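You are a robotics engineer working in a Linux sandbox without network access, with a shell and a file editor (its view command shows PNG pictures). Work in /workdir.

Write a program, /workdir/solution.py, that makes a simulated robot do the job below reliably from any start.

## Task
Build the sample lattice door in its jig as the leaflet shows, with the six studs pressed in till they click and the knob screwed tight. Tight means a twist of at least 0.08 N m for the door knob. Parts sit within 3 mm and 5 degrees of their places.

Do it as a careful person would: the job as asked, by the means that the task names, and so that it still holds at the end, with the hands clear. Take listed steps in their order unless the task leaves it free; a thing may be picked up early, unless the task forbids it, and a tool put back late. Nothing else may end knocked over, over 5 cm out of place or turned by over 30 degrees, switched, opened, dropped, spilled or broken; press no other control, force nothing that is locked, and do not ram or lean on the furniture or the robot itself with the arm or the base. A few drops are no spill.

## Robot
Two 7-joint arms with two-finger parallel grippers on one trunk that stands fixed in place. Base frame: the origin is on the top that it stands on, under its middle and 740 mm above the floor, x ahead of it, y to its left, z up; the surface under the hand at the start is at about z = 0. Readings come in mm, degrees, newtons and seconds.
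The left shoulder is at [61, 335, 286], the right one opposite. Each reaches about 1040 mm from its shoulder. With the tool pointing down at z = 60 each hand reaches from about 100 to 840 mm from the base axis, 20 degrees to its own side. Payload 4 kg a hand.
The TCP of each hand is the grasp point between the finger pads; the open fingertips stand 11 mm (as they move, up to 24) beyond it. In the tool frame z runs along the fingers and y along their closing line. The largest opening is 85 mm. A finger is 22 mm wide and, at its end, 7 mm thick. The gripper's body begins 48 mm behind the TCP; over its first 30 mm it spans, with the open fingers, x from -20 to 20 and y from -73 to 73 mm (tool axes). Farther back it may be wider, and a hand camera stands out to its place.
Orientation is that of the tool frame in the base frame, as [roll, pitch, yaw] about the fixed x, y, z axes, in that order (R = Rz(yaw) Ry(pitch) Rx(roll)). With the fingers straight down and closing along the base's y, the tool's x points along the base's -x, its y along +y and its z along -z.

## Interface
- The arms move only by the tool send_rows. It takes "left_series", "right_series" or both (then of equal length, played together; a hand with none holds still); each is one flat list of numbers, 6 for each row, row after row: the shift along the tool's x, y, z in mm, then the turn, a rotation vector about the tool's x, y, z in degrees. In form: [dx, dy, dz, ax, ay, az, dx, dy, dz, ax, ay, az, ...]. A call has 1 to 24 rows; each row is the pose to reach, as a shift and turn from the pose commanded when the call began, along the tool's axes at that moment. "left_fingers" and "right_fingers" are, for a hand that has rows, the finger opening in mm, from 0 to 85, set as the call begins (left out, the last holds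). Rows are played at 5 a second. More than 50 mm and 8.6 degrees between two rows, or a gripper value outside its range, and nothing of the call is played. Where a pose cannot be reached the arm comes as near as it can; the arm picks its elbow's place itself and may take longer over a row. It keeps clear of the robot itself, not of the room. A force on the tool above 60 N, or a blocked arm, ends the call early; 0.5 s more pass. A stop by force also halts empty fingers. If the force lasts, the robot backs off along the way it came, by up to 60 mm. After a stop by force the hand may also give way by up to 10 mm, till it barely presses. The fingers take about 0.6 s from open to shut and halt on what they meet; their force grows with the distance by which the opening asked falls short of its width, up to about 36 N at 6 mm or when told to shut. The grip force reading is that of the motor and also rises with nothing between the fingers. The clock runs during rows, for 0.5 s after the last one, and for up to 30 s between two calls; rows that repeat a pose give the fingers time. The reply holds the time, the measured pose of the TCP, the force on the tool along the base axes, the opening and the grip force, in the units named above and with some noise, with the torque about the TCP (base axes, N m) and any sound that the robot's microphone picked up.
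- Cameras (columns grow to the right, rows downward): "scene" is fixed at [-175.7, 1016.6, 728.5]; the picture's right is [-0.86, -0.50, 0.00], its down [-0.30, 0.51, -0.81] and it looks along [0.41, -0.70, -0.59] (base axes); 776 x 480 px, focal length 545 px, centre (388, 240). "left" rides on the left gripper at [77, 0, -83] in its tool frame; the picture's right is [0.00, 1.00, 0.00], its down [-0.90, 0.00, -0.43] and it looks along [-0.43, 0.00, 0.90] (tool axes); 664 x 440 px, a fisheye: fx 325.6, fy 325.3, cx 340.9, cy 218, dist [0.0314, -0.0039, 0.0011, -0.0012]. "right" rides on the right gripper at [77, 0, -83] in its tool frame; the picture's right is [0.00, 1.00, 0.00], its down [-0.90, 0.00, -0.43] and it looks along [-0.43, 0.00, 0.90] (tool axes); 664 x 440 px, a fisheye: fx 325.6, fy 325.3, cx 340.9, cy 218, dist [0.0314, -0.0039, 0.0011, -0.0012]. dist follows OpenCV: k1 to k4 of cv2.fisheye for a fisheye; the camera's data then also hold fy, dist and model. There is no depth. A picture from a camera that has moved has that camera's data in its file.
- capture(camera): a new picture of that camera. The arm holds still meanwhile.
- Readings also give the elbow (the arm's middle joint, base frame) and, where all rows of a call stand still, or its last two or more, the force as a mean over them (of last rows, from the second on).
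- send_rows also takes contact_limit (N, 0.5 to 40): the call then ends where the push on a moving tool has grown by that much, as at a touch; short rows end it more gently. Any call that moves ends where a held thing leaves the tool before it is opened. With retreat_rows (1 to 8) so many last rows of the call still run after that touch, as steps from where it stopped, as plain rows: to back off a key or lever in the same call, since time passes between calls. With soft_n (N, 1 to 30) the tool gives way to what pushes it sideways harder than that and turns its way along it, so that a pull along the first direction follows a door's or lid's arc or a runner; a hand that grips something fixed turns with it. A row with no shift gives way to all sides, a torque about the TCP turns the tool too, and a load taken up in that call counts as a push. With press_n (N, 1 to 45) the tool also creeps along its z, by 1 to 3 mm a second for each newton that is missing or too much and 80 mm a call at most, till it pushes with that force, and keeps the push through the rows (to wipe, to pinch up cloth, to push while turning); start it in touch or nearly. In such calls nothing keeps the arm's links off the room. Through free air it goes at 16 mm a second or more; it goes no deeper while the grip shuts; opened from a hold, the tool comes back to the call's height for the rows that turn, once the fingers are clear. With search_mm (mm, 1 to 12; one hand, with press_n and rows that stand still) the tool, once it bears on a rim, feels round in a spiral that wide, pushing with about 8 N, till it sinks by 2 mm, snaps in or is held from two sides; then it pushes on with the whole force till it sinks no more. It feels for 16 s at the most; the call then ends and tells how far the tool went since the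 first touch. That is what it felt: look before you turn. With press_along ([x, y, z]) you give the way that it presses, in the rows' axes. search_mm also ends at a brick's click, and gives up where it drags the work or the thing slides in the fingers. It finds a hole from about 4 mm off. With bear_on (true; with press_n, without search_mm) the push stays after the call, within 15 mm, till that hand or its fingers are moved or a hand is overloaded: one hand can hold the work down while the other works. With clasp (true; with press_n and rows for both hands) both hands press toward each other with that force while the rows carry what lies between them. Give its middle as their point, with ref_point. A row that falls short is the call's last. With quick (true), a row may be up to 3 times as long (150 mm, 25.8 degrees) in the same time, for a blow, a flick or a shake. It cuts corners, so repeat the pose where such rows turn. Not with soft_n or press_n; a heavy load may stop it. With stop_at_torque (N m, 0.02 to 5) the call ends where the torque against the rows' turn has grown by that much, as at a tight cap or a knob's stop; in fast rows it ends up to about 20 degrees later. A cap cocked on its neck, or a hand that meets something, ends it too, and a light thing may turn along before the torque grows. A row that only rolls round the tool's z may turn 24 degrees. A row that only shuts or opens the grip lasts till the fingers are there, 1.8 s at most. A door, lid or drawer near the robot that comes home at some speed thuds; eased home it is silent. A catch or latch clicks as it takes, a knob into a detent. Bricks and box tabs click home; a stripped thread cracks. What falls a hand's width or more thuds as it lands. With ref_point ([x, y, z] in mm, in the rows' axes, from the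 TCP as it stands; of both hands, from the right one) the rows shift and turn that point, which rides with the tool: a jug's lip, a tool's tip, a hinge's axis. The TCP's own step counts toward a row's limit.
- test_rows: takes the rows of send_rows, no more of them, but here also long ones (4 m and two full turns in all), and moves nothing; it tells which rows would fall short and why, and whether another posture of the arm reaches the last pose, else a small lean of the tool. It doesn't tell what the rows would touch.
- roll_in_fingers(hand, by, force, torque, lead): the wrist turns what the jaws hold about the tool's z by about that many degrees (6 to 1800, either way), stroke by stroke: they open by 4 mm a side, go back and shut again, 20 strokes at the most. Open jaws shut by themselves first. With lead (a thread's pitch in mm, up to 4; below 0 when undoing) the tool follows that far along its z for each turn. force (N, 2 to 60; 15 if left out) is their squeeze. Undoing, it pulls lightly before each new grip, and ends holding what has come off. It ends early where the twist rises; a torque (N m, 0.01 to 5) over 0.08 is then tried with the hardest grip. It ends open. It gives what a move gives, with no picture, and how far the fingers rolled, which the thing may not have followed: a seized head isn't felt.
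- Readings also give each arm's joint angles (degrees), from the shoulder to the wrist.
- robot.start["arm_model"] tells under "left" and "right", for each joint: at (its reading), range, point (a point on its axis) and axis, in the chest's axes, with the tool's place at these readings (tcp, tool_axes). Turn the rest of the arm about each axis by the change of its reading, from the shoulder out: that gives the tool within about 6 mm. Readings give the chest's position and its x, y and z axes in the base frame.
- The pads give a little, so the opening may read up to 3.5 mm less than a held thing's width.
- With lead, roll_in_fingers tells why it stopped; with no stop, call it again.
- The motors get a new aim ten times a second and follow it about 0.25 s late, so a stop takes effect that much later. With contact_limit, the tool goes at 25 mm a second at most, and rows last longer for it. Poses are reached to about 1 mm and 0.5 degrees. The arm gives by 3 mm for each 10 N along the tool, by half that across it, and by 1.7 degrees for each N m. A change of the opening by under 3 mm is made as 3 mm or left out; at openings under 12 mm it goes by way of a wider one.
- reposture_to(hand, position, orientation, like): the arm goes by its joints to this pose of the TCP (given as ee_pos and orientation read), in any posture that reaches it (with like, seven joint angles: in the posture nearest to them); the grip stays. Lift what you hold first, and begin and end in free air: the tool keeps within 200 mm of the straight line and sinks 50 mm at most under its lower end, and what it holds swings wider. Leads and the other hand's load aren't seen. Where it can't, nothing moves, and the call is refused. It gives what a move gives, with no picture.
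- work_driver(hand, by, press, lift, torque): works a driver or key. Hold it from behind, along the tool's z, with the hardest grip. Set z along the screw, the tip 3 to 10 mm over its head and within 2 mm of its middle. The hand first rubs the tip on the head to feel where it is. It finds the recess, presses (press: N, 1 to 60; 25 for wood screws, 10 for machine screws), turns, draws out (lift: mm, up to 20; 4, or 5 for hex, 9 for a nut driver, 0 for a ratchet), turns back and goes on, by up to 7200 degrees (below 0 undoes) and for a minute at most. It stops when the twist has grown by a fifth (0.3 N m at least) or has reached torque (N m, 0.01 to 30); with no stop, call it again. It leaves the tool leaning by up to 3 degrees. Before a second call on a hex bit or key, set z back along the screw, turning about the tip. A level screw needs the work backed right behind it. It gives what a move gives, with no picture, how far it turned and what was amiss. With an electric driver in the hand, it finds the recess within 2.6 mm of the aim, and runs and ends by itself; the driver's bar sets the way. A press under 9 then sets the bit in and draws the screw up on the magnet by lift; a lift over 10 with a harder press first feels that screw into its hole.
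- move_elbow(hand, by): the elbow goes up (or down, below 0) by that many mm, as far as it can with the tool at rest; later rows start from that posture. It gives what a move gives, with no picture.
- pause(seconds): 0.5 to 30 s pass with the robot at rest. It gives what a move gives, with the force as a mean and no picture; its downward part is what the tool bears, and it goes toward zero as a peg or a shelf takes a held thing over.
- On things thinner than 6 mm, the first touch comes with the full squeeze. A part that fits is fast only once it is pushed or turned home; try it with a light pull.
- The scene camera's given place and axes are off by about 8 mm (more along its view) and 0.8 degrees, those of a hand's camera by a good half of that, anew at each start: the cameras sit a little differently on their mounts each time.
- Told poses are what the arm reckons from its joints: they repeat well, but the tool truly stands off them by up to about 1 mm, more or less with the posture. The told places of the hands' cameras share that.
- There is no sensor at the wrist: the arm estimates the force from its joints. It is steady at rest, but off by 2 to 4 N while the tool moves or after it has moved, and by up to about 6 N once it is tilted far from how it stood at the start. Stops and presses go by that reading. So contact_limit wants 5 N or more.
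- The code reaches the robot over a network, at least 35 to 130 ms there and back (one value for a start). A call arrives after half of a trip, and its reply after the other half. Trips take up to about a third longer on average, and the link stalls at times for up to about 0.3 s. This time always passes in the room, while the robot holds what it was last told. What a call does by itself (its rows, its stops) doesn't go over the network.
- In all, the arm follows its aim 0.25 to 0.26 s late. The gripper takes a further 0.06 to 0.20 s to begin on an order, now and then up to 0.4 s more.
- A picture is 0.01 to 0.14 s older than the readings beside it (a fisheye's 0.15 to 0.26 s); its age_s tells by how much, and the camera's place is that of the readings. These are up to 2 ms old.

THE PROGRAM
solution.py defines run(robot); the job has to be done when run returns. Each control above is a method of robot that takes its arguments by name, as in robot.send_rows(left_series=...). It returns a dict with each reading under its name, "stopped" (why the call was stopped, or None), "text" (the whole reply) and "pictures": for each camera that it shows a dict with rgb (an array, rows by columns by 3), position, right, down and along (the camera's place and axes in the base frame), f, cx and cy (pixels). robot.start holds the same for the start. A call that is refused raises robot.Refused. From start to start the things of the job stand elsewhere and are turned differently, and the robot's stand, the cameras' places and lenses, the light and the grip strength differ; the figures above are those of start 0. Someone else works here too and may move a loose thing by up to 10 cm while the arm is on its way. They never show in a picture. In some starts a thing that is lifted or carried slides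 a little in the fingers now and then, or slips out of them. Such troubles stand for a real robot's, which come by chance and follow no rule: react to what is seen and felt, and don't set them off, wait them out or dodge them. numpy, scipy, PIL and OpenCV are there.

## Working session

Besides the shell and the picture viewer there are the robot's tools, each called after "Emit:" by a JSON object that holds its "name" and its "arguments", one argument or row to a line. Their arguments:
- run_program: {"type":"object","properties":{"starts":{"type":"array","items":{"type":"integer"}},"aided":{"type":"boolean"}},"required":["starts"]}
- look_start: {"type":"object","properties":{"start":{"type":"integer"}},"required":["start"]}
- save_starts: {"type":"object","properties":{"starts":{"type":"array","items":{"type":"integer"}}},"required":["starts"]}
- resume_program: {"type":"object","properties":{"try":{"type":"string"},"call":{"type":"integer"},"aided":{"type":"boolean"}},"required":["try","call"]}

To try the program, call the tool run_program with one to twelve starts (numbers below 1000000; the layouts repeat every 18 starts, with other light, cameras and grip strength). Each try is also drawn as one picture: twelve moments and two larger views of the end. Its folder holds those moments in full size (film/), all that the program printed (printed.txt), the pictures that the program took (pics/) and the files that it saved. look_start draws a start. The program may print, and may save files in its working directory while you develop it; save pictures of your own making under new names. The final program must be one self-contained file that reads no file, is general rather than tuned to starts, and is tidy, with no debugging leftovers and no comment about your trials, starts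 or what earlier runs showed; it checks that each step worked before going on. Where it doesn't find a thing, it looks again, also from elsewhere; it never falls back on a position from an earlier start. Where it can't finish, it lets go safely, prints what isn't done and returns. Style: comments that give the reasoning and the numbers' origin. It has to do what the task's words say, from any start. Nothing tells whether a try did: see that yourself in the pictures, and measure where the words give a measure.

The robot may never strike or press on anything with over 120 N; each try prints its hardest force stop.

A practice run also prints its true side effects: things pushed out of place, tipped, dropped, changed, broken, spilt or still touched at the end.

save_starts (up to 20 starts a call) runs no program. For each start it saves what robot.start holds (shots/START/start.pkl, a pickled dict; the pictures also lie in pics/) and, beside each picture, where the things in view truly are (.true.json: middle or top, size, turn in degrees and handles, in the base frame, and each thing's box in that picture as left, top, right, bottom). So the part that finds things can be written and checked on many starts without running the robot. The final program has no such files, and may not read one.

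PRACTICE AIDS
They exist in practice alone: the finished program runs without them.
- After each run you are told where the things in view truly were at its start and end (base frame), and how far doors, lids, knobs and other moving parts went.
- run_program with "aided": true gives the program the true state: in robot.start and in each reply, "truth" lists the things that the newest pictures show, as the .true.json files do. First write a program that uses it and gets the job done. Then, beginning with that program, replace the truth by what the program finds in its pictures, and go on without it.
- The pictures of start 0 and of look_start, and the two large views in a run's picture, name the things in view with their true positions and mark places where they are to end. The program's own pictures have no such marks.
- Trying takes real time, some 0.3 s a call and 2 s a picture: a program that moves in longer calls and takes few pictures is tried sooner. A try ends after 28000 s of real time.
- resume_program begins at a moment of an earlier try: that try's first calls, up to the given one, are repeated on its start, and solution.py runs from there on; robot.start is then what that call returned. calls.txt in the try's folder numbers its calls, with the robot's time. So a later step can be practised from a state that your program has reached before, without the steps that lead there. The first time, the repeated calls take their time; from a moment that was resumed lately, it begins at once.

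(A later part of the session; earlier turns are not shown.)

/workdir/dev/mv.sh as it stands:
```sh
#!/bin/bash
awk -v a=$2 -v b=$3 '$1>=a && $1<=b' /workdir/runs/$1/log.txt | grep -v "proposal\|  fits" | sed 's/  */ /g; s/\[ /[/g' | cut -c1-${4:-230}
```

Emit:
{"name": "run_program", "arguments": {
  "starts": [1,4,6,7,8,11,12,14],
  "aided": true
}}

```text
start 1: the program ran to its end; ended at 384 s after 168 calls; force stops 0; side effects: none; picture: runs/019_start1/film.png
truly, at the start (base frame, mm): hinge stile middle [481.0, 518.0, 11.0], turned -91.0 degrees; lock stile middle [488.0, 148.0, 16.0], turned -90.0 degrees; kick rail middle [272.0, 686.0, 10.0], turned -80.0 degrees; lock rail middle [305.0, 622.0, 10.0], turned -90.0 degrees; head rail middle [379.0, 801.0, 10.0], turned 95.0 degrees; muntin middle [280.0, 743.0, 6.0], turned -4.0 degrees; raised panel middle [147.0, -199.0, 9.0], turned -154.0 degrees; long lattice bar middle [378.0, -15.0, 6.0], turned -87.0 degrees; raised panel middle [307.0, -122.0, 9.0], turned 118.0 degrees; long lattice bar middle [535.0, -113.0, 6.0], turned 47.0 degrees; short lattice bar middle [135.0, 142.0, 6.0], turned 164.0 degrees; short lattice bar middle [175.0, 310.0, 6.0], turned 142.0 degrees; short lattice bar middle [265.0, 60.0, 6.0], turned -123.0 degrees; door stud middle [184.0, 568.0, 7.0], turned 147.0 degrees; door stud middle [199.0, 751.0, 7.0], turned -94.0 degrees; door stud middle [541.0, 606.0, 7.0], turned 36.0 degrees
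truly, at the end (base frame, mm): hinge stile middle [481.0, 518.0, 11.0], turned -91.0 degrees; lock stile middle [488.0, 148.0, 16.0], turned -90.0 degrees; kick rail middle [272.0, 686.0, 10.0], turned -80.0 degrees; lock rail middle [305.0, 622.0, 10.0], turned -90.0 degrees; head rail middle [379.0, 801.0, 10.0], turned 95.0 degrees; muntin middle [280.0, 743.0, 6.0], turned -4.0 degrees; raised panel middle [147.0, -199.0, 9.0], turned -154.0 degrees; long lattice bar middle [378.0, -15.0, 6.0], turned -87.0 degrees; raised panel middle [307.0, -122.0, 9.0], turned 118.0 degrees; long lattice bar middle [566.0, -39.0, 6.0], turned 90.0 degrees; short lattice bar middle [135.0, 142.0, 6.0], turned 164.0 degrees; short lattice bar middle [444.0, -159.0, 6.0], turned -90.0 degrees; short lattice bar middle [265.0, 60.0, 6.0], turned -123.0 degrees; door stud middle [184.0, 568.0, 7.0], turned 147.0 degrees; door stud middle [541.0, 606.0, 7.0], turned 36.0 degrees; door stud middle [592.0, 664.0, 7.0], turned -177.0 degrees
Not done: hinge stile, lock stile, kick rail, lock rail, head rail, stud, stud, stud, stud, stud, stud, muntin, panel, panel, long bar, long bar, short bar, short bar, short bar, knob

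start 4: the program ran to its end; ended at 320 s after 112 calls; force stops 0; side effects: none; picture: runs/019_start4/film.png
truly, at the start (base frame, mm): hinge stile middle [487.0, 210.0, 11.0], turned -90.0 degrees; lock stile middle [465.0, -200.0, 16.0], turned -88.0 degrees; kick rail middle [238.0, 361.0, 10.0], turned -104.0 degrees; lock rail middle [290.0, 501.0, 10.0], turned 99.0 degrees; head rail middle [299.0, 279.0, 10.0], turned -80.0 degrees; muntin middle [458.0, 519.0, 6.0], turned 180.0 degrees; raised panel middle [303.0, -348.0, 9.0], turned 18.0 degrees; long lattice bar middle [385.0, -289.0, 6.0], turned -97.0 degrees; raised panel middle [168.0, -347.0, 9.0], turned 80.0 degrees; long lattice bar middle [422.0, -305.0, 6.0], turned -90.0 degrees; short lattice bar middle [141.0, -84.0, 6.0], turned -56.0 degrees; short lattice bar middle [455.0, -493.0, 6.0], turned 70.0 degrees; short lattice bar middle [224.0, -214.0, 6.0], turned -123.0 degrees; door stud middle [218.0, 439.0, 7.0], turned -1.0 degrees; door stud middle [363.0, 367.0, 7.0], turned 112.0 degrees; door stud middle [444.0, 163.0, 7.0], turned 127.0 degrees
truly, at the end (base frame, mm): hinge stile middle [487.0, 210.0, 11.0], turned -90.0 degrees; lock stile middle [465.0, -200.0, 16.0], turned -88.0 degrees; kick rail middle [238.0, 361.0, 10.0], turned -104.0 degrees; lock rail middle [290.0, 501.0, 10.0], turned 99.0 degrees; head rail middle [299.0, 279.0, 10.0], turned -80.0 degrees; muntin middle [458.0, 519.0, 6.0], turned 180.0 degrees; raised panel middle [303.0, -348.0, 9.0], turned 18.0 degrees; long lattice bar middle [385.0, -289.0, 6.0], turned -97.0 degrees; raised panel middle [168.0, -347.0, 9.0], turned 80.0 degrees; long lattice bar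 middle [422.0, -305.0, 6.0], turned -90.0 degrees; short lattice bar middle [141.0, -84.0, 6.0], turned -56.0 degrees; short lattice bar middle [186.0, 82.0, 6.0], turned -180.0 degrees; short lattice bar middle [224.0, -214.0, 6.0], turned -123.0 degrees; door stud middle [218.0, 439.0, 7.0], turned -1.0 degrees; door stud middle [363.0, 367.0, 7.0], turned 112.0 degrees; door stud middle [444.0, 163.0, 7.0], turned 127.0 degrees
Not done: hinge stile, lock stile, kick rail, lock rail, head rail, stud, stud, stud, stud, stud, stud, muntin, panel, panel, long bar, long bar, short bar, short bar, short bar, knob

start 6: the program ran to its end; ended at 459 s after 180 calls; force stops 0; side effects: none; picture: runs/019_start6/film.png
truly, at the start (base frame, mm): hinge stile middle [437.0, 460.0, 11.0], turned -90.0 degrees; lock stile middle [408.0, 87.0, 16.0], turned -89.0 degrees; kick rail middle [218.0, 749.0, 10.0], turned -105.0 degrees; lock rail middle [114.0, 614.0, 10.0], turned -63.0 degrees; head rail middle [261.0, 501.0, 10.0], turned -91.0 degrees; muntin middle [452.0, 718.0, 6.0], turned 66.0 degrees; raised panel middle [203.0, -75.0, 9.0], turned 9.0 degrees; long lattice bar middle [345.0, -49.0, 6.0], turned -89.0 degrees; raised panel middle [109.0, -74.0, 9.0], turned 86.0 degrees; long lattice bar middle [372.0, -55.0, 6.0], turned -90.0 degrees; short lattice bar middle [259.0, 40.0, 6.0], turned -98.0 degrees; short lattice bar middle [232.0, 0.0, 6.0], turned -90.0 degrees; short lattice bar middle [127.0, 166.0, 6.0], turned -170.0 degrees; door stud middle [495.0, 638.0, 7.0], turned -137.0 degrees; door stud middle [520.0, 515.0, 7.0], turned 39.0 degrees; door stud middle [249.0, 646.0, 7.0], turned -65.0 degrees
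truly, at the end (base frame, mm): hinge stile middle [437.0, 460.0, 11.0], turned -90.0 degrees; lock stile middle [408.0, 87.0, 16.0], turned -89.0 degrees; kick rail middle [218.0, 749.0, 10.0], turned -105.0 degrees; lock rail middle [114.0, 614.0, 10.0], turned -63.0 degrees; head rail middle [261.0, 501.0, 10.0], turned -91.0 degrees; muntin middle [452.0, 718.0, 6.0], turned 66.0 degrees; raised panel middle [203.0, -75.0, 9.0], turned 9.0 degrees; long lattice bar middle [535.0, -88.0, 6.0], turned 135.0 degrees; raised panel middle [109.0, -74.0, 9.0], turned 86.0 degrees; long lattice bar middle [372.0, -55.0, 6.0], turned -90.0 degrees; short lattice bar middle [259.0, 40.0, 6.0], turned -98.0 degrees; short lattice bar middle [232.0, 0.0, 6.0], turned -90.0 degrees; short lattice bar middle [495.0, -150.0, 6.0], turned 45.0 degrees; door stud middle [495.0, 638.0, 7.0], turned -137.0 degrees; door stud middle [520.0, 515.0, 7.0], turned 39.0 degrees; door stud middle [249.0, 646.0, 7.0], turned -65.0 degrees
Not done: hinge stile, lock stile, kick rail, lock rail, head rail, stud, stud, stud, stud, stud, stud, muntin, panel, panel, long bar, long bar, short bar, short bar, short bar, knob

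start 7: the program ran to its end; ended at 534 s after 192 calls; force stops 0; side effects: none; picture: runs/019_start7/film.png
truly, at the start (base frame, mm): hinge stile middle [480.0, 333.0, 11.0], turned -91.0 degrees; lock stile middle [476.0, -104.0, 16.0], turned -89.0 degrees; kick rail middle [296.0, 474.0, 10.0], turned -88.0 degrees; lock rail middle [305.0, 422.0, 10.0], turned -90.0 degrees; head rail middle [278.0, 364.0, 10.0], turned -92.0 degrees; muntin middle [345.0, 540.0, 6.0], turned 11.0 degrees; raised panel middle [342.0, -244.0, 9.0], turned 169.0 degrees; long lattice bar middle [193.0, 100.0, 6.0], turned 91.0 degrees; raised panel middle [272.0, -409.0, 9.0], turned 156.0 degrees; long lattice bar middle [418.0, -304.0, 6.0], turned -86.0 degrees; short lattice bar middle [352.0, -152.0, 6.0], turned 115.0 degrees; short lattice bar middle [178.0, -265.0, 6.0], turned 77.0 degrees; short lattice bar middle [138.0, -102.0, 6.0], turned -142.0 degrees; door stud middle [144.0, 530.0, 7.0], turned -64.0 degrees; door stud middle [326.0, 592.0, 7.0], turned 166.0 degrees; door stud middle [491.0, 579.0, 7.0], turned -47.0 degrees
truly, at the end (base frame, mm): hinge stile middle [480.0, 333.0, 11.0], turned -91.0 degrees; lock stile middle [476.0, -104.0, 16.0], turned -89.0 degrees; kick rail middle [604.0, 537.0, 10.0], turned -134.0 degrees; lock rail middle [305.0, 422.0, 10.0], turned -90.0 degrees; head rail middle [546.0, -179.0, 10.0], turned -180.0 degrees; muntin middle [345.0, 540.0, 6.0], turned 11.0 degrees; raised panel middle [342.0, -244.0, 9.0], turned 169.0 degrees; long lattice bar middle [193.0, 100.0, 6.0], turned 91.0 degrees; raised panel middle [272.0, -409.0, 9.0], turned 156.0 degrees; long lattice bar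 middle [418.0, -304.0, 6.0], turned -86.0 degrees; short lattice bar middle [353.0, -154.0, 6.0], turned 118.0 degrees; short lattice bar middle [178.0, -265.0, 6.0], turned 77.0 degrees; short lattice bar middle [138.0, -102.0, 6.0], turned -142.0 degrees; door stud middle [144.0, 530.0, 7.0], turned -64.0 degrees; door stud middle [326.0, 592.0, 7.0], turned 166.0 degrees; door stud middle [491.0, 579.0, 7.0], turned -47.0 degrees
Not done: hinge stile, lock stile, kick rail, lock rail, head rail, stud, stud, stud, stud, stud, stud, muntin, panel, panel, long bar, long bar, short bar, short bar, short bar, knob

start 8: the program ran to its end; ended at 571 s after 197 calls; force stops 0; side effects: none; picture: runs/019_start8/film.png
truly, at the start (base frame, mm): hinge stile middle [502.0, 100.0, 11.0], turned -90.0 degrees; lock stile middle [489.0, -323.0, 16.0], turned 95.0 degrees; kick rail middle [305.0, 278.0, 10.0], turned -90.0 degrees; lock rail middle [305.0, 223.0, 10.0], turned -90.0 degrees; head rail middle [90.0, 171.0, 10.0], turned 168.0 degrees; muntin middle [176.0, 369.0, 6.0], turned 116.0 degrees; raised panel middle [203.0, -445.0, 9.0], turned 4.0 degrees; long lattice bar middle [390.0, -426.0, 6.0], turned -96.0 degrees; raised panel middle [244.0, -570.0, 9.0], turned -79.0 degrees; long lattice bar middle [210.0, -276.0, 6.0], turned -179.0 degrees; short lattice bar middle [242.0, -336.0, 6.0], turned -111.0 degrees; short lattice bar middle [428.0, -362.0, 6.0], turned 1.0 degrees; short lattice bar middle [246.0, -389.0, 6.0], turned -88.0 degrees; door stud middle [332.0, 159.0, 7.0], turned 168.0 degrees; door stud middle [343.0, 414.0, 7.0], turned -30.0 degrees; door stud middle [591.0, 281.0, 7.0], turned 48.0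 degrees
truly, at the end (base frame, mm): hinge stile middle [101.0, -625.0, 10.0], turned -90.0 degrees; lock stile middle [489.0, -323.0, 16.0], turned 95.0 degrees; kick rail middle [305.0, 278.0, 10.0], turned -90.0 degrees; lock rail middle [305.0, 223.0, 10.0], turned -90.0 degrees; head rail middle [164.0, -21.0, 10.0], turned 0.0 degrees; muntin middle [176.0, 369.0, 6.0], turned 116.0 degrees; raised panel middle [203.0, -445.0, 9.0], turned 4.0 degrees; long lattice bar middle [390.0, -426.0, 6.0], turned -96.0 degrees; raised panel middle [244.0, -570.0, 9.0], turned -79.0 degrees; long lattice bar middle [210.0, -276.0, 6.0], turned -179.0 degrees; short lattice bar middle [242.0, -336.0, 6.0], turned -111.0 degrees; short lattice bar middle [428.0, -362.0, 6.0], turned 1.0 degrees; short lattice bar middle [246.0, -389.0, 6.0], turned -88.0 degrees; door stud middle [332.0, 159.0, 7.0], turned 168.0 degrees; door stud middle [343.0, 414.0, 7.0], turned -30.0 degrees; door stud middle [591.0, 281.0, 7.0], turned 48.0 degrees
Not done: hinge stile, lock stile, kick rail, lock rail, head rail, stud, stud, stud, stud, stud, stud, muntin, panel, panel, long bar, long bar, short bar, short bar, short bar, knob

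start 11: the program ran to its end; ended at 432 s after 177 calls; force stops 0; side effects: none; picture: runs/019_start11/film.png
truly, at the start (base frame, mm): hinge stile middle [492.0, 439.0, 11.0], turned -89.0 degrees; lock stile middle [471.0, 46.0, 16.0], turned -90.0 degrees; kick rail middle [288.0, 589.0, 10.0], turned -90.0 degrees; lock rail middle [216.0, 510.0, 10.0], turned -89.0 degrees; head rail middle [305.0, 460.0, 10.0], turned -90.0 degrees; muntin middle [331.0, 681.0, 6.0], turned -84.0 degrees; raised panel middle [311.0, -109.0, 9.0], turned -59.0 degrees; long lattice bar middle [385.0, -80.0, 6.0], turned -88.0 degrees; raised panel middle [118.0, -183.0, 9.0], turned 43.0 degrees; long lattice bar middle [424.0, -80.0, 6.0], turned -93.0 degrees; short lattice bar middle [234.0, -1.0, 6.0], turned -112.0 degrees; short lattice bar middle [309.0, -244.0, 6.0], turned 8.0 degrees; short lattice bar middle [220.0, -155.0, 6.0], turned 7.0 degrees; door stud middle [129.0, 655.0, 7.0], turned 143.0 degrees; door stud middle [189.0, 688.0, 7.0], turned -46.0 degrees; door stud middle [256.0, 423.0, 7.0], turned 164.0 degrees
truly, at the end (base frame, mm): hinge stile middle [492.0, 439.0, 11.0], turned -89.0 degrees; lock stile middle [526.0, -138.0, 16.0], turned 45.0 degrees; kick rail middle [285.0, 579.0, 10.0], turned -90.0 degrees; lock rail middle [216.0, 510.0, 10.0], turned -89.0 degrees; head rail middle [305.0, 460.0, 10.0], turned -90.0 degrees; muntin middle [331.0, 681.0, 6.0], turned -84.0 degrees; raised panel middle [311.0, -109.0, 9.0], turned -59.0 degrees; long lattice bar middle [385.0, -80.0, 6.0], turned -88.0 degrees; raised panel middle [118.0, -183.0, 9.0], turned 43.0 degrees; long lattice bar middle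 [424.0, -80.0, 6.0], turned -93.0 degrees; short lattice bar middle [234.0, -1.0, 6.0], turned -112.0 degrees; short lattice bar middle [309.0, -244.0, 6.0], turned 8.0 degrees; short lattice bar middle [220.0, -155.0, 6.0], turned 7.0 degrees; door stud middle [129.0, 655.0, 7.0], turned 143.0 degrees; door stud middle [189.0, 688.0, 7.0], turned -46.0 degrees; door stud middle [256.0, 423.0, 7.0], turned 164.0 degrees
Not done: hinge stile, lock stile, kick rail, lock rail, head rail, stud, stud, stud, stud, stud, stud, muntin, panel, panel, long bar, long bar, short bar, short bar, short bar, knob

start 12: the program ran to its end; ended at 551 s after 205 calls; force stops 0; side effects: none; picture: runs/019_start12/film.png
truly, at the start (base frame, mm): hinge stile middle [486.0, 442.0, 11.0], turned -87.0 degrees; lock stile middle [499.0, 27.0, 16.0], turned -89.0 degrees; kick rail middle [285.0, 591.0, 10.0], turned -93.0 degrees; lock rail middle [278.0, 524.0, 10.0], turned -80.0 degrees; head rail middle [305.0, 460.0, 10.0], turned -90.0 degrees; muntin middle [560.0, 497.0, 6.0], turned -103.0 degrees; raised panel middle [163.0, -125.0, 9.0], turned -32.0 degrees; long lattice bar middle [379.0, -97.0, 6.0], turned -92.0 degrees; raised panel middle [256.0, -298.0, 9.0], turned -153.0 degrees; long lattice bar middle [437.0, -73.0, 6.0], turned 94.0 degrees; short lattice bar middle [120.0, 100.0, 6.0], turned 86.0 degrees; short lattice bar middle [190.0, -32.0, 6.0], turned -118.0 degrees; short lattice bar middle [577.0, -190.0, 6.0], turned 138.0 degrees; door stud middle [621.0, 642.0, 7.0], turned 15.0 degrees; door stud middle [265.0, 714.0, 7.0], turned -122.0 degrees; door stud middle [122.0, 575.0, 7.0], turned 56.0 degrees
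truly, at the end (base frame, mm): hinge stile middle [185.0, -198.0, 11.0], turned 0.0 degrees; lock stile middle [499.0, 27.0, 16.0], turned -89.0 degrees; kick rail middle [245.0, -138.0, 10.0], turned 90.0 degrees; lock rail middle [278.0, 524.0, 10.0], turned -80.0 degrees; head rail middle [305.0, 460.0, 10.0], turned -90.0 degrees; muntin middle [560.0, 497.0, 6.0], turned -103.0 degrees; raised panel middle [76.0, -115.0, 9.0], turned -31.0 degrees; long lattice bar middle [373.0, -97.0, 6.0], turned -88.0 degrees; raised panel middle [256.0, -298.0, 9.0], turned -153.0 degrees; long lattice bar middle [437.0, -73.0, 6.0], turned 94.0 degrees; short lattice bar middle [120.0, 100.0, 6.0], turned 86.0 degrees; short lattice bar middle [190.0, -32.0, 6.0], turned -118.0 degrees; short lattice bar middle [577.0, -190.0, 6.0], turned 138.0 degrees; door stud middle [621.0, 642.0, 7.0], turned 15.0 degrees; door stud middle [265.0, 714.0, 7.0], turned -122.0 degrees; door stud middle [122.0, 575.0, 7.0], turned 56.0 degrees
Trying again: the fingers did not close on the hinge stile as they should
Not done: hinge stile, lock stile, kick rail, lock rail, head rail, stud, stud, stud, stud, stud, stud, muntin, panel, panel, long bar, long bar, short bar, short bar, short bar, knob

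start 14: the program ran to its end; ended at 482 s after 187 calls; force stops 0; side effects: none; picture: runs/019_start14/film.png
truly, at the start (base frame, mm): hinge stile middle [487.0, 96.0, 11.0], turned -89.0 degrees; lock stile middle [496.0, -277.0, 16.0], turned -90.0 degrees; kick rail middle [240.0, 297.0, 10.0], turned -76.0 degrees; lock rail middle [305.0, 223.0, 10.0], turned -90.0 degrees; head rail middle [261.0, 158.0, 10.0], turned 91.0 degrees; muntin middle [408.0, 406.0, 6.0], turned 13.0 degrees; raised panel middle [324.0, -619.0, 9.0], turned -15.0 degrees; long lattice bar middle [433.0, -552.0, 6.0], turned 174.0 degrees; raised panel middle [148.0, -540.0, 9.0], turned 132.0 degrees; long lattice bar middle [434.0, -262.0, 6.0], turned 90.0 degrees; short lattice bar middle [354.0, -445.0, 6.0], turned -17.0 degrees; short lattice bar middle [126.0, -71.0, 6.0], turned 113.0 degrees; short lattice bar middle [184.0, -240.0, 6.0], turned 172.0 degrees; door stud middle [198.0, 415.0, 7.0], turned 26.0 degrees; door stud middle [520.0, 301.0, 7.0], turned 162.0 degrees; door stud middle [326.0, 358.0, 7.0], turned 4.0 degrees
truly, at the end (base frame, mm): hinge stile middle [487.0, 96.0, 11.0], turned -89.0 degrees; lock stile middle [496.0, -277.0, 16.0], turned -90.0 degrees; kick rail middle [240.0, 297.0, 10.0], turned -76.0 degrees; lock rail middle [305.0, 223.0, 10.0], turned -90.0 degrees; head rail middle [367.0, -320.0, 10.0], turned 90.0 degrees; muntin middle [408.0, 406.0, 6.0], turned 13.0 degrees; raised panel middle [324.0, -619.0, 9.0], turned -15.0 degrees; long lattice bar middle [433.0, -552.0, 6.0], turned 174.0 degrees; raised panel middle [148.0, -540.0, 9.0], turned 132.0 degrees; short lattice bar middle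 [354.0, -445.0, 6.0], turned -17.0 degrees; short lattice bar middle [126.0, -71.0, 6.0], turned 113.0 degrees; short lattice bar middle [184.0, -240.0, 6.0], turned 172.0 degrees; door stud middle [198.0, 415.0, 7.0], turned 26.0 degrees; door stud middle [326.0, 358.0, 7.0], turned 4.0 degrees; door stud middle [138.0, 24.0, 7.0], turned 103.0 degrees; door knob middle [223.0, -399.0, 14.0], turned 16.0 degrees
Not done: hinge stile, lock stile, kick rail, lock rail, head rail, stud, stud, stud, stud, stud, stud, muntin, panel, panel, long bar, long bar, short bar, short bar, short bar, knob
```

```bash
cd /workdir; for s in 1 4 6 7 8 11 12 14; do echo == $s; grep "TEST\|HAND-OVER\|RESULT\|MISHAP\|DROPPED\|ROLLED\|Error\|gripped" runs/019_start$s/log.txt | sed 's/  */ /g' | cut -c1-110; done
```

```text
== 1
 123.2 TEST long bar -90
 129.0 gripped 0.62 [-0.4 1.1 -0.3 -0.2 -0.3 -0.2]
 130.7 HAND-OVER test [380. 186. 153.3]
 180.6 PLAN long bar left ROLLED [224.3 22.4 0. ] [-21. -0.9 27.5] 17.0
 196.2 gripped 0.61 [-0.6 1. 0.4 0. -0.2 -0.1]
 197.9 HAND-OVER [565.3 -20.5 150.5] [25.3 0. 29. ]
 240.8 RESULT long bar 0
 248.2 TEST short bar -180
 254.0 gripped 0.48 [-2.6 -1. 0.3 0.1 0.1 0.1]
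 255.7 HAND-OVER test [460. 135.9 280. ]
 306.2 PLAN short bar left ROLLED [423. 17.6 -0. ] [-0. -0. 27.9] 10.0
 326.4 gripped 0.51 [ 2.9 -1.2 0.1 -0. -0.1 0.2]
 328.1 HAND-OVER [ 419. -147.4 190. ] [41. 0. 27.4]
 375.9 RESULT short bar 0
== 4
 130.4 TEST short bar -90
 134.5 gripped 0.66 [ 0. -0.2 -0.2 0. -0.2 0.2]
 136.3 HAND-OVER test [482. 20.2 201.6]
 218.7 PLAN short bar left ROLLED [186.1 82.3 0.2] [-8.5 0.9 29.7] 20.0
 234.3 gripped 0.63 [ 1.2 -0.3 0.4 0. -0.1 -0. ]
 236.1 HAND-OVER [387.1 41. 156.5] [41. 0. 27.4]
 305.5 RESULT short bar 0
 305.5 TEST FAILED ds), int(rng.integers(12)))
AttributeError: 'NoneType' object has no attribute 'arm'
 307.9 RESULT short bar 0
== 6
 137.8 TEST short bar -180
 143.9 gripped 0.65 [ 0. -0.6 -0.3 -0.2 -0.1 0.3]
 145.8 HAND-OVER test [421. 15.9 190. ]
 197.3 PLAN short bar left ROLLED [515.8 -31.5 0.1] [-0. -0. 27.9] 10.0
 222.8 gripped 0.63 [ 0. 0.2 -0.3 -0.1 -0.2 0.4]
 224.7 HAND-OVER [ 501. -147.4 280. ] [41. 0. 27.4]
 274.2 RESULT short bar 0
 280.6 TEST long bar -90
 284.6 gripped 0.64 [ 0.3 0.2 -0.1 0.3 0.1 0.2]
 286.5 HAND-OVER test [331.1 167.3 146.4]
 380.4 PLAN long bar left ROLLED [554.6 -30.3 0.1] [-21. -0.9 27.5] 17.0
 394.8 gripped 0.47 [-0.3 -0.2 0.2 -0. 0. 0.1]
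 396.7 HAND-OVER [ 485.3 -134.5 155.1] [25.3 0. 29. ]
 448.0 RESULT long bar 0
== 7
 136.6 TEST head rail -90
 144.4 gripped 0.75 [ 0.5 0.9 -0.2 -0.1 -0.3 0. ]
 146.1 HAND-OVER test [360. 116.4 305.1]
 228.5 PLAN head rail left ROLLED [ 583.7 -120.1 0.1] [-0. -1.8 31.7] 10.0
 250.9 gripped 0.75 [-0.1 0.4 0.4 0.5 -0.2 -0.2]
 252.7 HAND-OVER [ 497.8 -156.6 139.8] [42.2 0. 37.9]
 295.0 RESULT head rail 0
 313.5 TEST kick rail 117
 317.7 gripped 0.81 [-0.2 0.2 -0.2 -0.4 -0.3 0.1]
 319.4 HAND-OVER test [298.3 -82. 147.1]
 427.4 PLAN kick rail right ROLLED [ 254.8 -116.5 10.3] [-8.2 1. 31.2] 20.0
 470.2 gripped 0.65 [ 0.5 -1.1 -0. -0.2 0. -0.3]
 472.0 HAND-OVER [360. 156.4 130. ] [20. 0. 36.4]
 527.4 RESULT kick rail 0
== 8
 202.8 TEST head rail -180
 209.2 gripped 0.78 [-0. 0. 0.5 -0. 0.6 0. ]
 211.1 HAND-OVER test [422. 9.4 130. ]
 276.1 PLAN head rail left ROLLED [164.2 -21.6 -0.2] [ 0. -0.2 29.4] 10.0
 310.7 gripped 0.62 [-0.1 -0. 0.8 0.1 -0.1 -0. ]
 312.6 HAND-OVER [422. -36.4 130. ] [38. 0. 36.4]
 372.8 RESULT head rail 0
 380.4 TEST hinge stile -90
 384.7 gripped 0.71 [-0.9 -0.3 0.3 -0. -0.3 -0.1]
 386.6 HAND-OVER test [275. 0.2 210.4]
 469.4 PLAN hinge stile left ROLLED [481. 100.3 0.4] [ 0. 1.4 31.7] 10.0
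 500.2 gripped 0.4 [-2.1 -0.5 0. 0. -0.1 0. ]
 502.1 HAND-OVER [ 418.2 -152.2 162.8] [49.2 0. 33.9]
 565.5 RESULT hinge stile -180
== 11
 137.7 TEST lock stile 90
 143.6 gripped 0.59 [ 1.3 1.4 -0.4 -0.1 -0.3 -0.1]
 145.4 HAND-OVER test [445. 134.6 144.3]
 200.9 PLAN lock stile left ROLLED [ 524.1 -139.6 -0.1] [25. -1.3 31.7] 18.33
 224.1 gripped 0.76 [ 0.2 -0.9 0.2 0.2 0.1 -0. ]
 225.9 HAND-OVER [ 520.8 -152.8 138.8] [-19.2 0. 33.9]
 268.3 RESULT lock stile 0
 285.3 TEST kick rail 90
 289.3 gripped 0.79 [ 0.3 0.8 -0. -0.5 -0.3 0.1]
 291.1 HAND-OVER test [454. -82. 146.1]
 347.1 PLAN kick rail right ROLLED [ 560.3 -211.4 0.3] [ 0. 1. 28.9] 10.0
 370.3 gripped 0.74 [-0.8 -1.3 0.1 0.1 -0.1 0.2]
 372.0 HAND-OVER [422. 156.4 130. ] [38. 0. 36.4]
 428.4 RESULT kick rail 0
== 12
 147.2 TEST hinge stile 90
 153.4 gripped 0.68 [-0.2 0.2 -0.2 -0.1 -0.1 -0. ]
 155.3 HAND-OVER test [ 374.9 -185. 149.7]
 224.9 PLAN hinge stile right ROLLED [ 371.9 -118.7 12.5] [ 0. -1.4 31.7] 10.0
 274.4 gripped 0.22 [0. 0. 0. 0. 0. 0.]
 275.6 MISHAP the fingers did not close on the hinge stile as they should
 277.8 PLAN hinge stile right ROLLED [ 371.5 -113.2 -0. ] [-15. -1.4 31.7] 15.0
 315.6 gripped 0.72 [ 0.4 0.1 -0.3 0.1 -0. -0.3]
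 317.2 HAND-OVER [529.4 -79.9 147. ] [29.2 0. 33.9]
 386.3 RESULT hinge stile 0
 404.1 TEST kick rail -180
 410.2 gripped 0.66 [-0.3 0.2 0.3 -0.5 -0.3 0. ]
 412.0 HAND-OVER test [418. -8.9 132.5]
 460.4 PLAN kick rail right ROLLED [ 602.3 -260.7 -0.2] [ 0. 1. 28.9] 10.0
 482.6 gripped 0.66 [ 0. 0.3 1.2 -0.1 0.2 -0.2]
 484.4 HAND-OVER [422. 36.4 130. ] [38. 0. 36.4]
 539.1 RESULT kick rail 0
== 14
 187.9 TEST long bar 90
 195.8 gripped 0.61 [ 0.3 -0.5 -0.4 0.2 0. -0.2]
 197.4 HAND-OVER test [439. 140.2 141.6]
 246.2 PLAN long bar left ROLLED [606.7 220.8 0.1] [-21. -0.9 27.5] 17.0
 260.2 gripped 0.58 [-0.1 -0.9 0.6 0.1 0.1 0. ]
 261.9 HAND-OVER [485.3 94.9 144.5] [25.3 0. 29. ]
 317.6 RESULT long bar 0
 324.3 TEST head rail -90
 328.3 gripped 0.78 [ 1.4 0.5 0.4 -0. -0.3 0.1]
 330.1 HAND-OVER test [455.5 166.5 151.9]
 378.3 TEST FAILED ay_down(aside)
 378.3 DROPPED head rail [284.9 160.4 35.5]
 385.9 PLAN head rail left ROLLED [281.3 155.9 -0.1] [ 8.5 -1.8 34. ] 20.0
 409.6 gripped 0.65 [ 0.1 -1. 0.2 0.1 0. 0. ]
 411.3 HAND-OVER [ 489.5 -134.7 130. ] [-38. 0. 36.4]
 475.6 RESULT head rail 0
```

```bash
cd /workdir && bash dev/mv.sh 019_start12 175 280 175 | cut -c1-175 | awk 'NR>6' | head -50; echo; bash dev/mv.sh 019_start14 368 380 250 | grep -v File | head; echo;  grep -n "found\|inspected\|picture\|fits" runs/019_start8/log.txt | awk '$2>440' | cut -c1-170 | tail -32
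```

```text
 183.7 . r [377.3 -185.1 148.3] d [-0. 0.3 -0.8] 0.3 F [-0.7 1.6 -0.4] w 20.0 {'right_f': 0.0} [57 36 56 107 -32 72 -76] 
 184.9 . l [350.6 -120.7 137.7] d [1.9 -0.7 -0.7] 0.3 F [0.5 1.6 1.5] w 43.9 {'left_fi': 44.0} [72 62 -28 104 96 98 109] 
 187.1 . l [282.9 -121.5 155.6] d [1.8 -1.5 -0.9] 0.3 F [1.8 1.9 2.5] w 43.9 [81 60 -28 103 87 100 108] 
 193.5 . l [396.5 584.6 292.7] d [-0. -0.4 0.3] 0.3 F [2.4 -0.2 0.9] w 43.9 [-24 18 -3 91 22 76 118] 
 196.3 . l [202.4 717.8 244.8] d [-0.9 -1.6 1. ] 0.4 F [1.6 -0.5 1.2] w 43.9 [-58 18 15 98 -5 65 113] 
 197.8 . l [202.9 719.2 243.5] d [-0.4 -0.2 -0.3] 0.2 F [2.7 -0.7 0. ] w 43.9 {'posture': [-70.0, 18.0, 0.0, 97.0, 0.0, 65.0, 108.0]} [-69 18 1 97 0 65 109] 
 198.7 . r [377.6 -185.2 148. ] d [0.3 0.2 -1.1] 0.3 F [1.2 2.7 -0.6] w 20.0 [57 36 56 107 -32 72 -76] 
 205.8 . r [377.9 -185. 52. ] d [0.6 0.4 -1.1] 0.3 F [0.7 -0.5 -1.8] w 20.0 {'contact': 5} [52 46 49 112 -42 60 -68] 
 207.2 . r [377.6 -185.3 44.4] d [0.3 0.1 87.3] 0.9 F [2.1 -0.9 -0.5] w 20.0 {'contact': 5} [51 47 48 112 -43 59 -67] ["stopped in row 4 (right hand): the force on the tool ch
 208.7 . r [377.6 -185.1 44.4] d [0. 0.2 0. ] 0.7 F [0.7 0.1 -2. ] w 28.1 {'right_f': 28.0} [52 47 48 112 -43 59 -68] 
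 210.1 . r [377.9 -184.4 60.8] d [0.3 0.9 0.4] 0.7 F [1.5 -0.7 -2.4] w 28.1 [52 45 50 111 -41 61 -69] 
 211.9 . r [377.2 -183.5 148.5] d [-0.4 1.8 0.5] 0.7 F [-0.1 -0.4 -0.4] w 49.9 {'right_f': 50.0} [57 36 56 107 -32 71 -77] 
 213.8 . r [380.9 -62.6 120.3] d [0.2 1.9 -1.5] 1.0 F [-0.5 0.4 0.1] w 85.3 {'right_f': 85.0} [82 48 62 98 -33 69 -111] 
 213.8 picture 19 right
 219.6 . r [359.3 -47.4 103.1] d [0.3 1.3 -1.9] 1.1 F [0.2 1.3 0.7] w 84.8 {'right_f': 85.0} [66 42 14 94 12 64 24] 
 224.9 . r [341.6 -23.4 87.6] d [0.9 1.1 -2.1] 0.7 F [0.9 0. 2.2] w 85.3 {'right_f': 85.0} [54 51 -25 90 45 81 158] 
 224.9 picture 20 right
 224.9 found hinge stile [371.9 -118.7 12.5] -88.9 0.57 90
 224.9 PLAN hinge stile right ROLLED [371.9 -118.7 12.5] [0. -1.4 31.7] 10.0
 257.8 . r [357.8 -87.2 90.2] d [-0.1 1.2 -0.6] 1.0 F [0.4 0.3 0.2] w 49.9 {'right_f': 50.0} [61 36 16 106 6 51 21] 
 263.0 . r [370.8 -118.9 90.6] d [0.6 0.7 -1.2] 0.8 F [0.1 1.9 -0.1] w 49.9 {'right_f': 50.0} [70 35 52 120 -42 44 -81] 
 263.0 picture 21 right
 263.0 inspected hinge stile 90 [-5.1 -0.5 -12.7 -0.7 -1.6 -0. ] 0.47 10.15
 267.1 . r [370.4 -112.8 86.1] d [0.3 0.4 -0.7] 0.9 F [1.1 1. -0.2] w 49.9 {'right_f': 50.0} [71 37 52 118 -40 45 -84] 
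 268.3 . r [370.9 -112.2 52.6] d [0.8 1.1 -1.1] 0.9 F [1.8 -0.8 -1.6] w 32.0 {'right_f': 32.0} [68 40 47 119 -46 41 -80] 
 269.3 . r [370.9 -112.1 52.8] d [0.8 1.2 -0.9] 0.8 F [1.8 -0.6 -1.6] w 32.0 [68 40 47 119 -46 41 -80] 
 270.2 . r [369.5 -113.8 53.7] d [-0.6 -0.5 -0. ] 0.2 F [0.6 0.7 -1.8] w 32.0 [67 40 47 120 -46 40 -78] 
 271.3 . r [369.6 -113.7 53.7] d [-0.5 -0.4 -0. ] 0.2 F [0.7 0.6 -1.9] w 32.0 [67 40 47 120 -46 40 -78] 
 273.1 . r [369.4 -113.9 32. ] d [-0.7 -0.7 0.3] 0.3 F [-1. 0.9 0.5] w 32.0 {'contact': 7} [65 42 44 121 -50 37 -76] 
 274.4 . r [369.1 -113.9 32. ] d [-1. -0.7 0.3] 0.2 F [-1.2 1.5 -2.1] w 19.5 {'right_f': 0.0} [65 42 43 121 -50 37 -75] 
 274.4 picture 22 right
 274.4 gripped 0.22 [0. 0. 0. 0. 0. 0.]
 275.6 . r [369.1 -114. 32. ] d [-1. -0.8 0.3] 0.2 F [-0.8 1.3 -1.5] w 31.7 {'right_f': 32.0} [65 42 43 121 -50 37 -75] 
 275.6 MISHAP the fingers did not close on the hinge stile as they should
 277.8 . r [369.5 -113.9 101.1] d [-0.6 -0.7 0.3] 0.2 F [-0.5 -0.5 0.3] w 31.7 [71 34 52 118 -38 47 -85] 
 277.8 PLAN hinge stile right ROLLED [371.5 -113.2 -0. ] [-15. -1.4 31.7] 15.0
 279.6 . r [369.3 -98.7 86.8] d [-0.5 -0.5 -0.1] 0.2 F [-0.1 1.5 0.2] w 49.7 {'right_f': 50.0} [71 37 50 117 -41 46 -85] 
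 279.6 picture 23 right
 279.6 inspected hinge stile 90 [6.2 0.6 16.1 4.8 1.3 -0.2] 0.68 34.38

 369.0 . r [405.1 -604. 268.6] d [0.5 -0.5 0.1] 0.3 F [0.3 0.5 -0.1] w 43.9 [-33 20 -13 94 28 70 117] 
 372.1 . r [204.2 -719.3 243.2] d [0.8 -0. -0.3] 0.3 F [-1. 0.9 2. ] w 43.9 [-68 18 2 97 -1 65 111] 
 373.1 . l [454.9 168.4 151.5] d [0.6 -0.2 -0.1] 0.3 F [0.4 1.2 -1.5] w 20.0 [-1 34 -12 96 -17 62 -93] 
 376.8 . l [332.2 157.8 89.1] d [0.8 -0.9 0.1] 0.4 F [1.3 0.9 -1.7] w 20.0 [2 38 -32 110 10 54 -39] 
 378.3 . l [333.1 158.4 54.1] d [1.7 -0.3 4.1] 0.4 F [-0.6 2. -0.5] w 0.0 [4 42 -29 112 12 49 -39] ['stopped in row 3 (left hand): the held thing left the tool; the commanded pose is now the measured one']
 378.3 TEST FAILED ay_down(aside)
 378.3 DROPPED head rail [284.9 160.4 35.5]
 379.4 . l [333. 158.4 54. ] d [-0.1 0. -0.1] 0.0 F [-0.4 1.4 -1.4] w 32.0 {'left_fi': 32.0} [4 42 -29 112 12 49 -39] 

302: 467.0   picture 29 left
304: 469.4   picture 30 left
305: 469.4    fits [('hing', 0, -59, 0.24), ('hing', 0, -63, 0.21)]
306: 469.4    fits [('hing', 0, -66, 0.15), ('hing', 0, -73, 0.18)]
307: 469.4    fits [('hing', 0, -64, 0.21), ('hing', 0, -87, 0.18)]
308: 469.4    fits [('hing', 0, -69, 0.16), ('hing', 0, -70, 0.17)]
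309: 469.4    fits [('hing', 0, -59, 0.24), ('hing', 0, -86, 0.2)]
310: 469.4    fits [('hing', 0, -63, 0.21), ('hing', 0, -80, 0.2)]
311: 469.4    fits [('hing', 0, -70, 0.18), ('hing', 0, -71, 0.16)]
312: 469.4    fits [('hing', 0, -62, 0.21), ('hing', 0, -79, 0.2)]
313: 469.4    fits [('hing', -90, 51, 0.61), ('hing', 90, 19, 0.4), ('hing', -180, -30, 0.26), ('hing', -180, -31, 0.24)]
314: 469.4    fits [('hing', 90, 30, 0.47), ('hing', -90, -12, 0.32), ('hing', -180, -22, 0.26), ('hing', -180, -26, 0.25)]
315: 469.4    fits [('hing', 90, 31, 0.47), ('hing', -90, -10, 0.33), ('hing', -180, -25, 0.2), ('hing', -180, -28, 0.19)]
316: 469.4    fits [('hing', -90, 52, 0.62), ('hing', 90, 23, 0.43), ('hing', -180, -36, 0.22), ('hing', 90, -37, 0.3)]
317: 469.4 found hinge stile [481.  100.3   0.4] -89.0 0.54 -90
320: 485.5   picture 31 left
321: 485.5    fits [('rack', 0, 17, 0.65)]
322: 485.5    fits [('hing', 90, 21, 0.59), ('hing', -90, 16, 0.5), ('hing', -180, -20, 0.09), ('hing', 90, -24, 0.29)]
323: 485.5 inspected hinge stile 90 [-1.2  1.5 -0.6 -0.2 -0.   0.1] 0.59 5.19
325: 490.7   picture 32 left
326: 490.7    fits [('hing', 90, 52, 0.59), ('hing', -90, 31, 0.45), ('hing', -180, -47, 0.04), ('hing', 90, -51, 0.29)]
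327: 490.7 inspected hinge stile 90 [-1.1  2.3 -0.6 -0.1 -0.   0.1] 0.59 21.7
332: 500.2   picture 33 left
356: 565.5   picture 34 right
357: 565.5    fits [('hing', -180, 33, 0.61), ('hing', 0, 17, 0.4), ('hing', 0, 13, 0.37), ('hing', -180, 7, 0.5)]
358: 565.5 inspected hinge stile -180 [ 6.7 -2.2 -0.4 -0.  -0.   0.2] 0.61 15.5
```

```bash
cd /workdir && wc -l src/*.py && ls dev && ls | head -50
```

```text
    94 src/a_geometry.py
   235 src/b_shapes.py
   293 src/c_sight.py
   234 src/d_finding.py
    96 src/e_solids.py
   253 src/f_arms.py
   307 src/g_bench.py
   298 src/h_planning.py
   409 src/i_job.py
   252 src/j_job.py
  2471 total
all.pk
base0.py
base1.py
build.py
dbg.py
dry.sh
ed.py
ex1.py
ex2.py
ex3.py
ex4.py
ex5.py
fake.py
jig.pk
jig2.pk
kin0.py
lg.sh
lib.py
m1.py
m2.py
m3.py
meas.py
mon.sh
mv.sh
plot.py
r_survey.py
r_x5.py
r_x6.py
s_roll.py
t1.py
t10.py
t11.py
t11b.py
t12.py
t13.py
t14.py
t15.py
t16.py
t17.py
t18.py
t19.py
t2.py
t20.py
t21.py
t22.py
t23.py
t24.py
t25.py
t26.py
t27.py
t28.py
t29.py
t3.py
t30.py
t31.py
t32.py
t33.py
t34.py
t4.py
t40.py
t41.py
t42.py
t43.py
t44.py
t45.py
t46.py
t47.py
t5.py
t6.py
t7.py
t8.py
t9.py
vis0.py
x1.py
x2.py
x3.py
x4.py
xb.py
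dev
lay.py
pics
runs
shots
solution.py
src
start0
states
```

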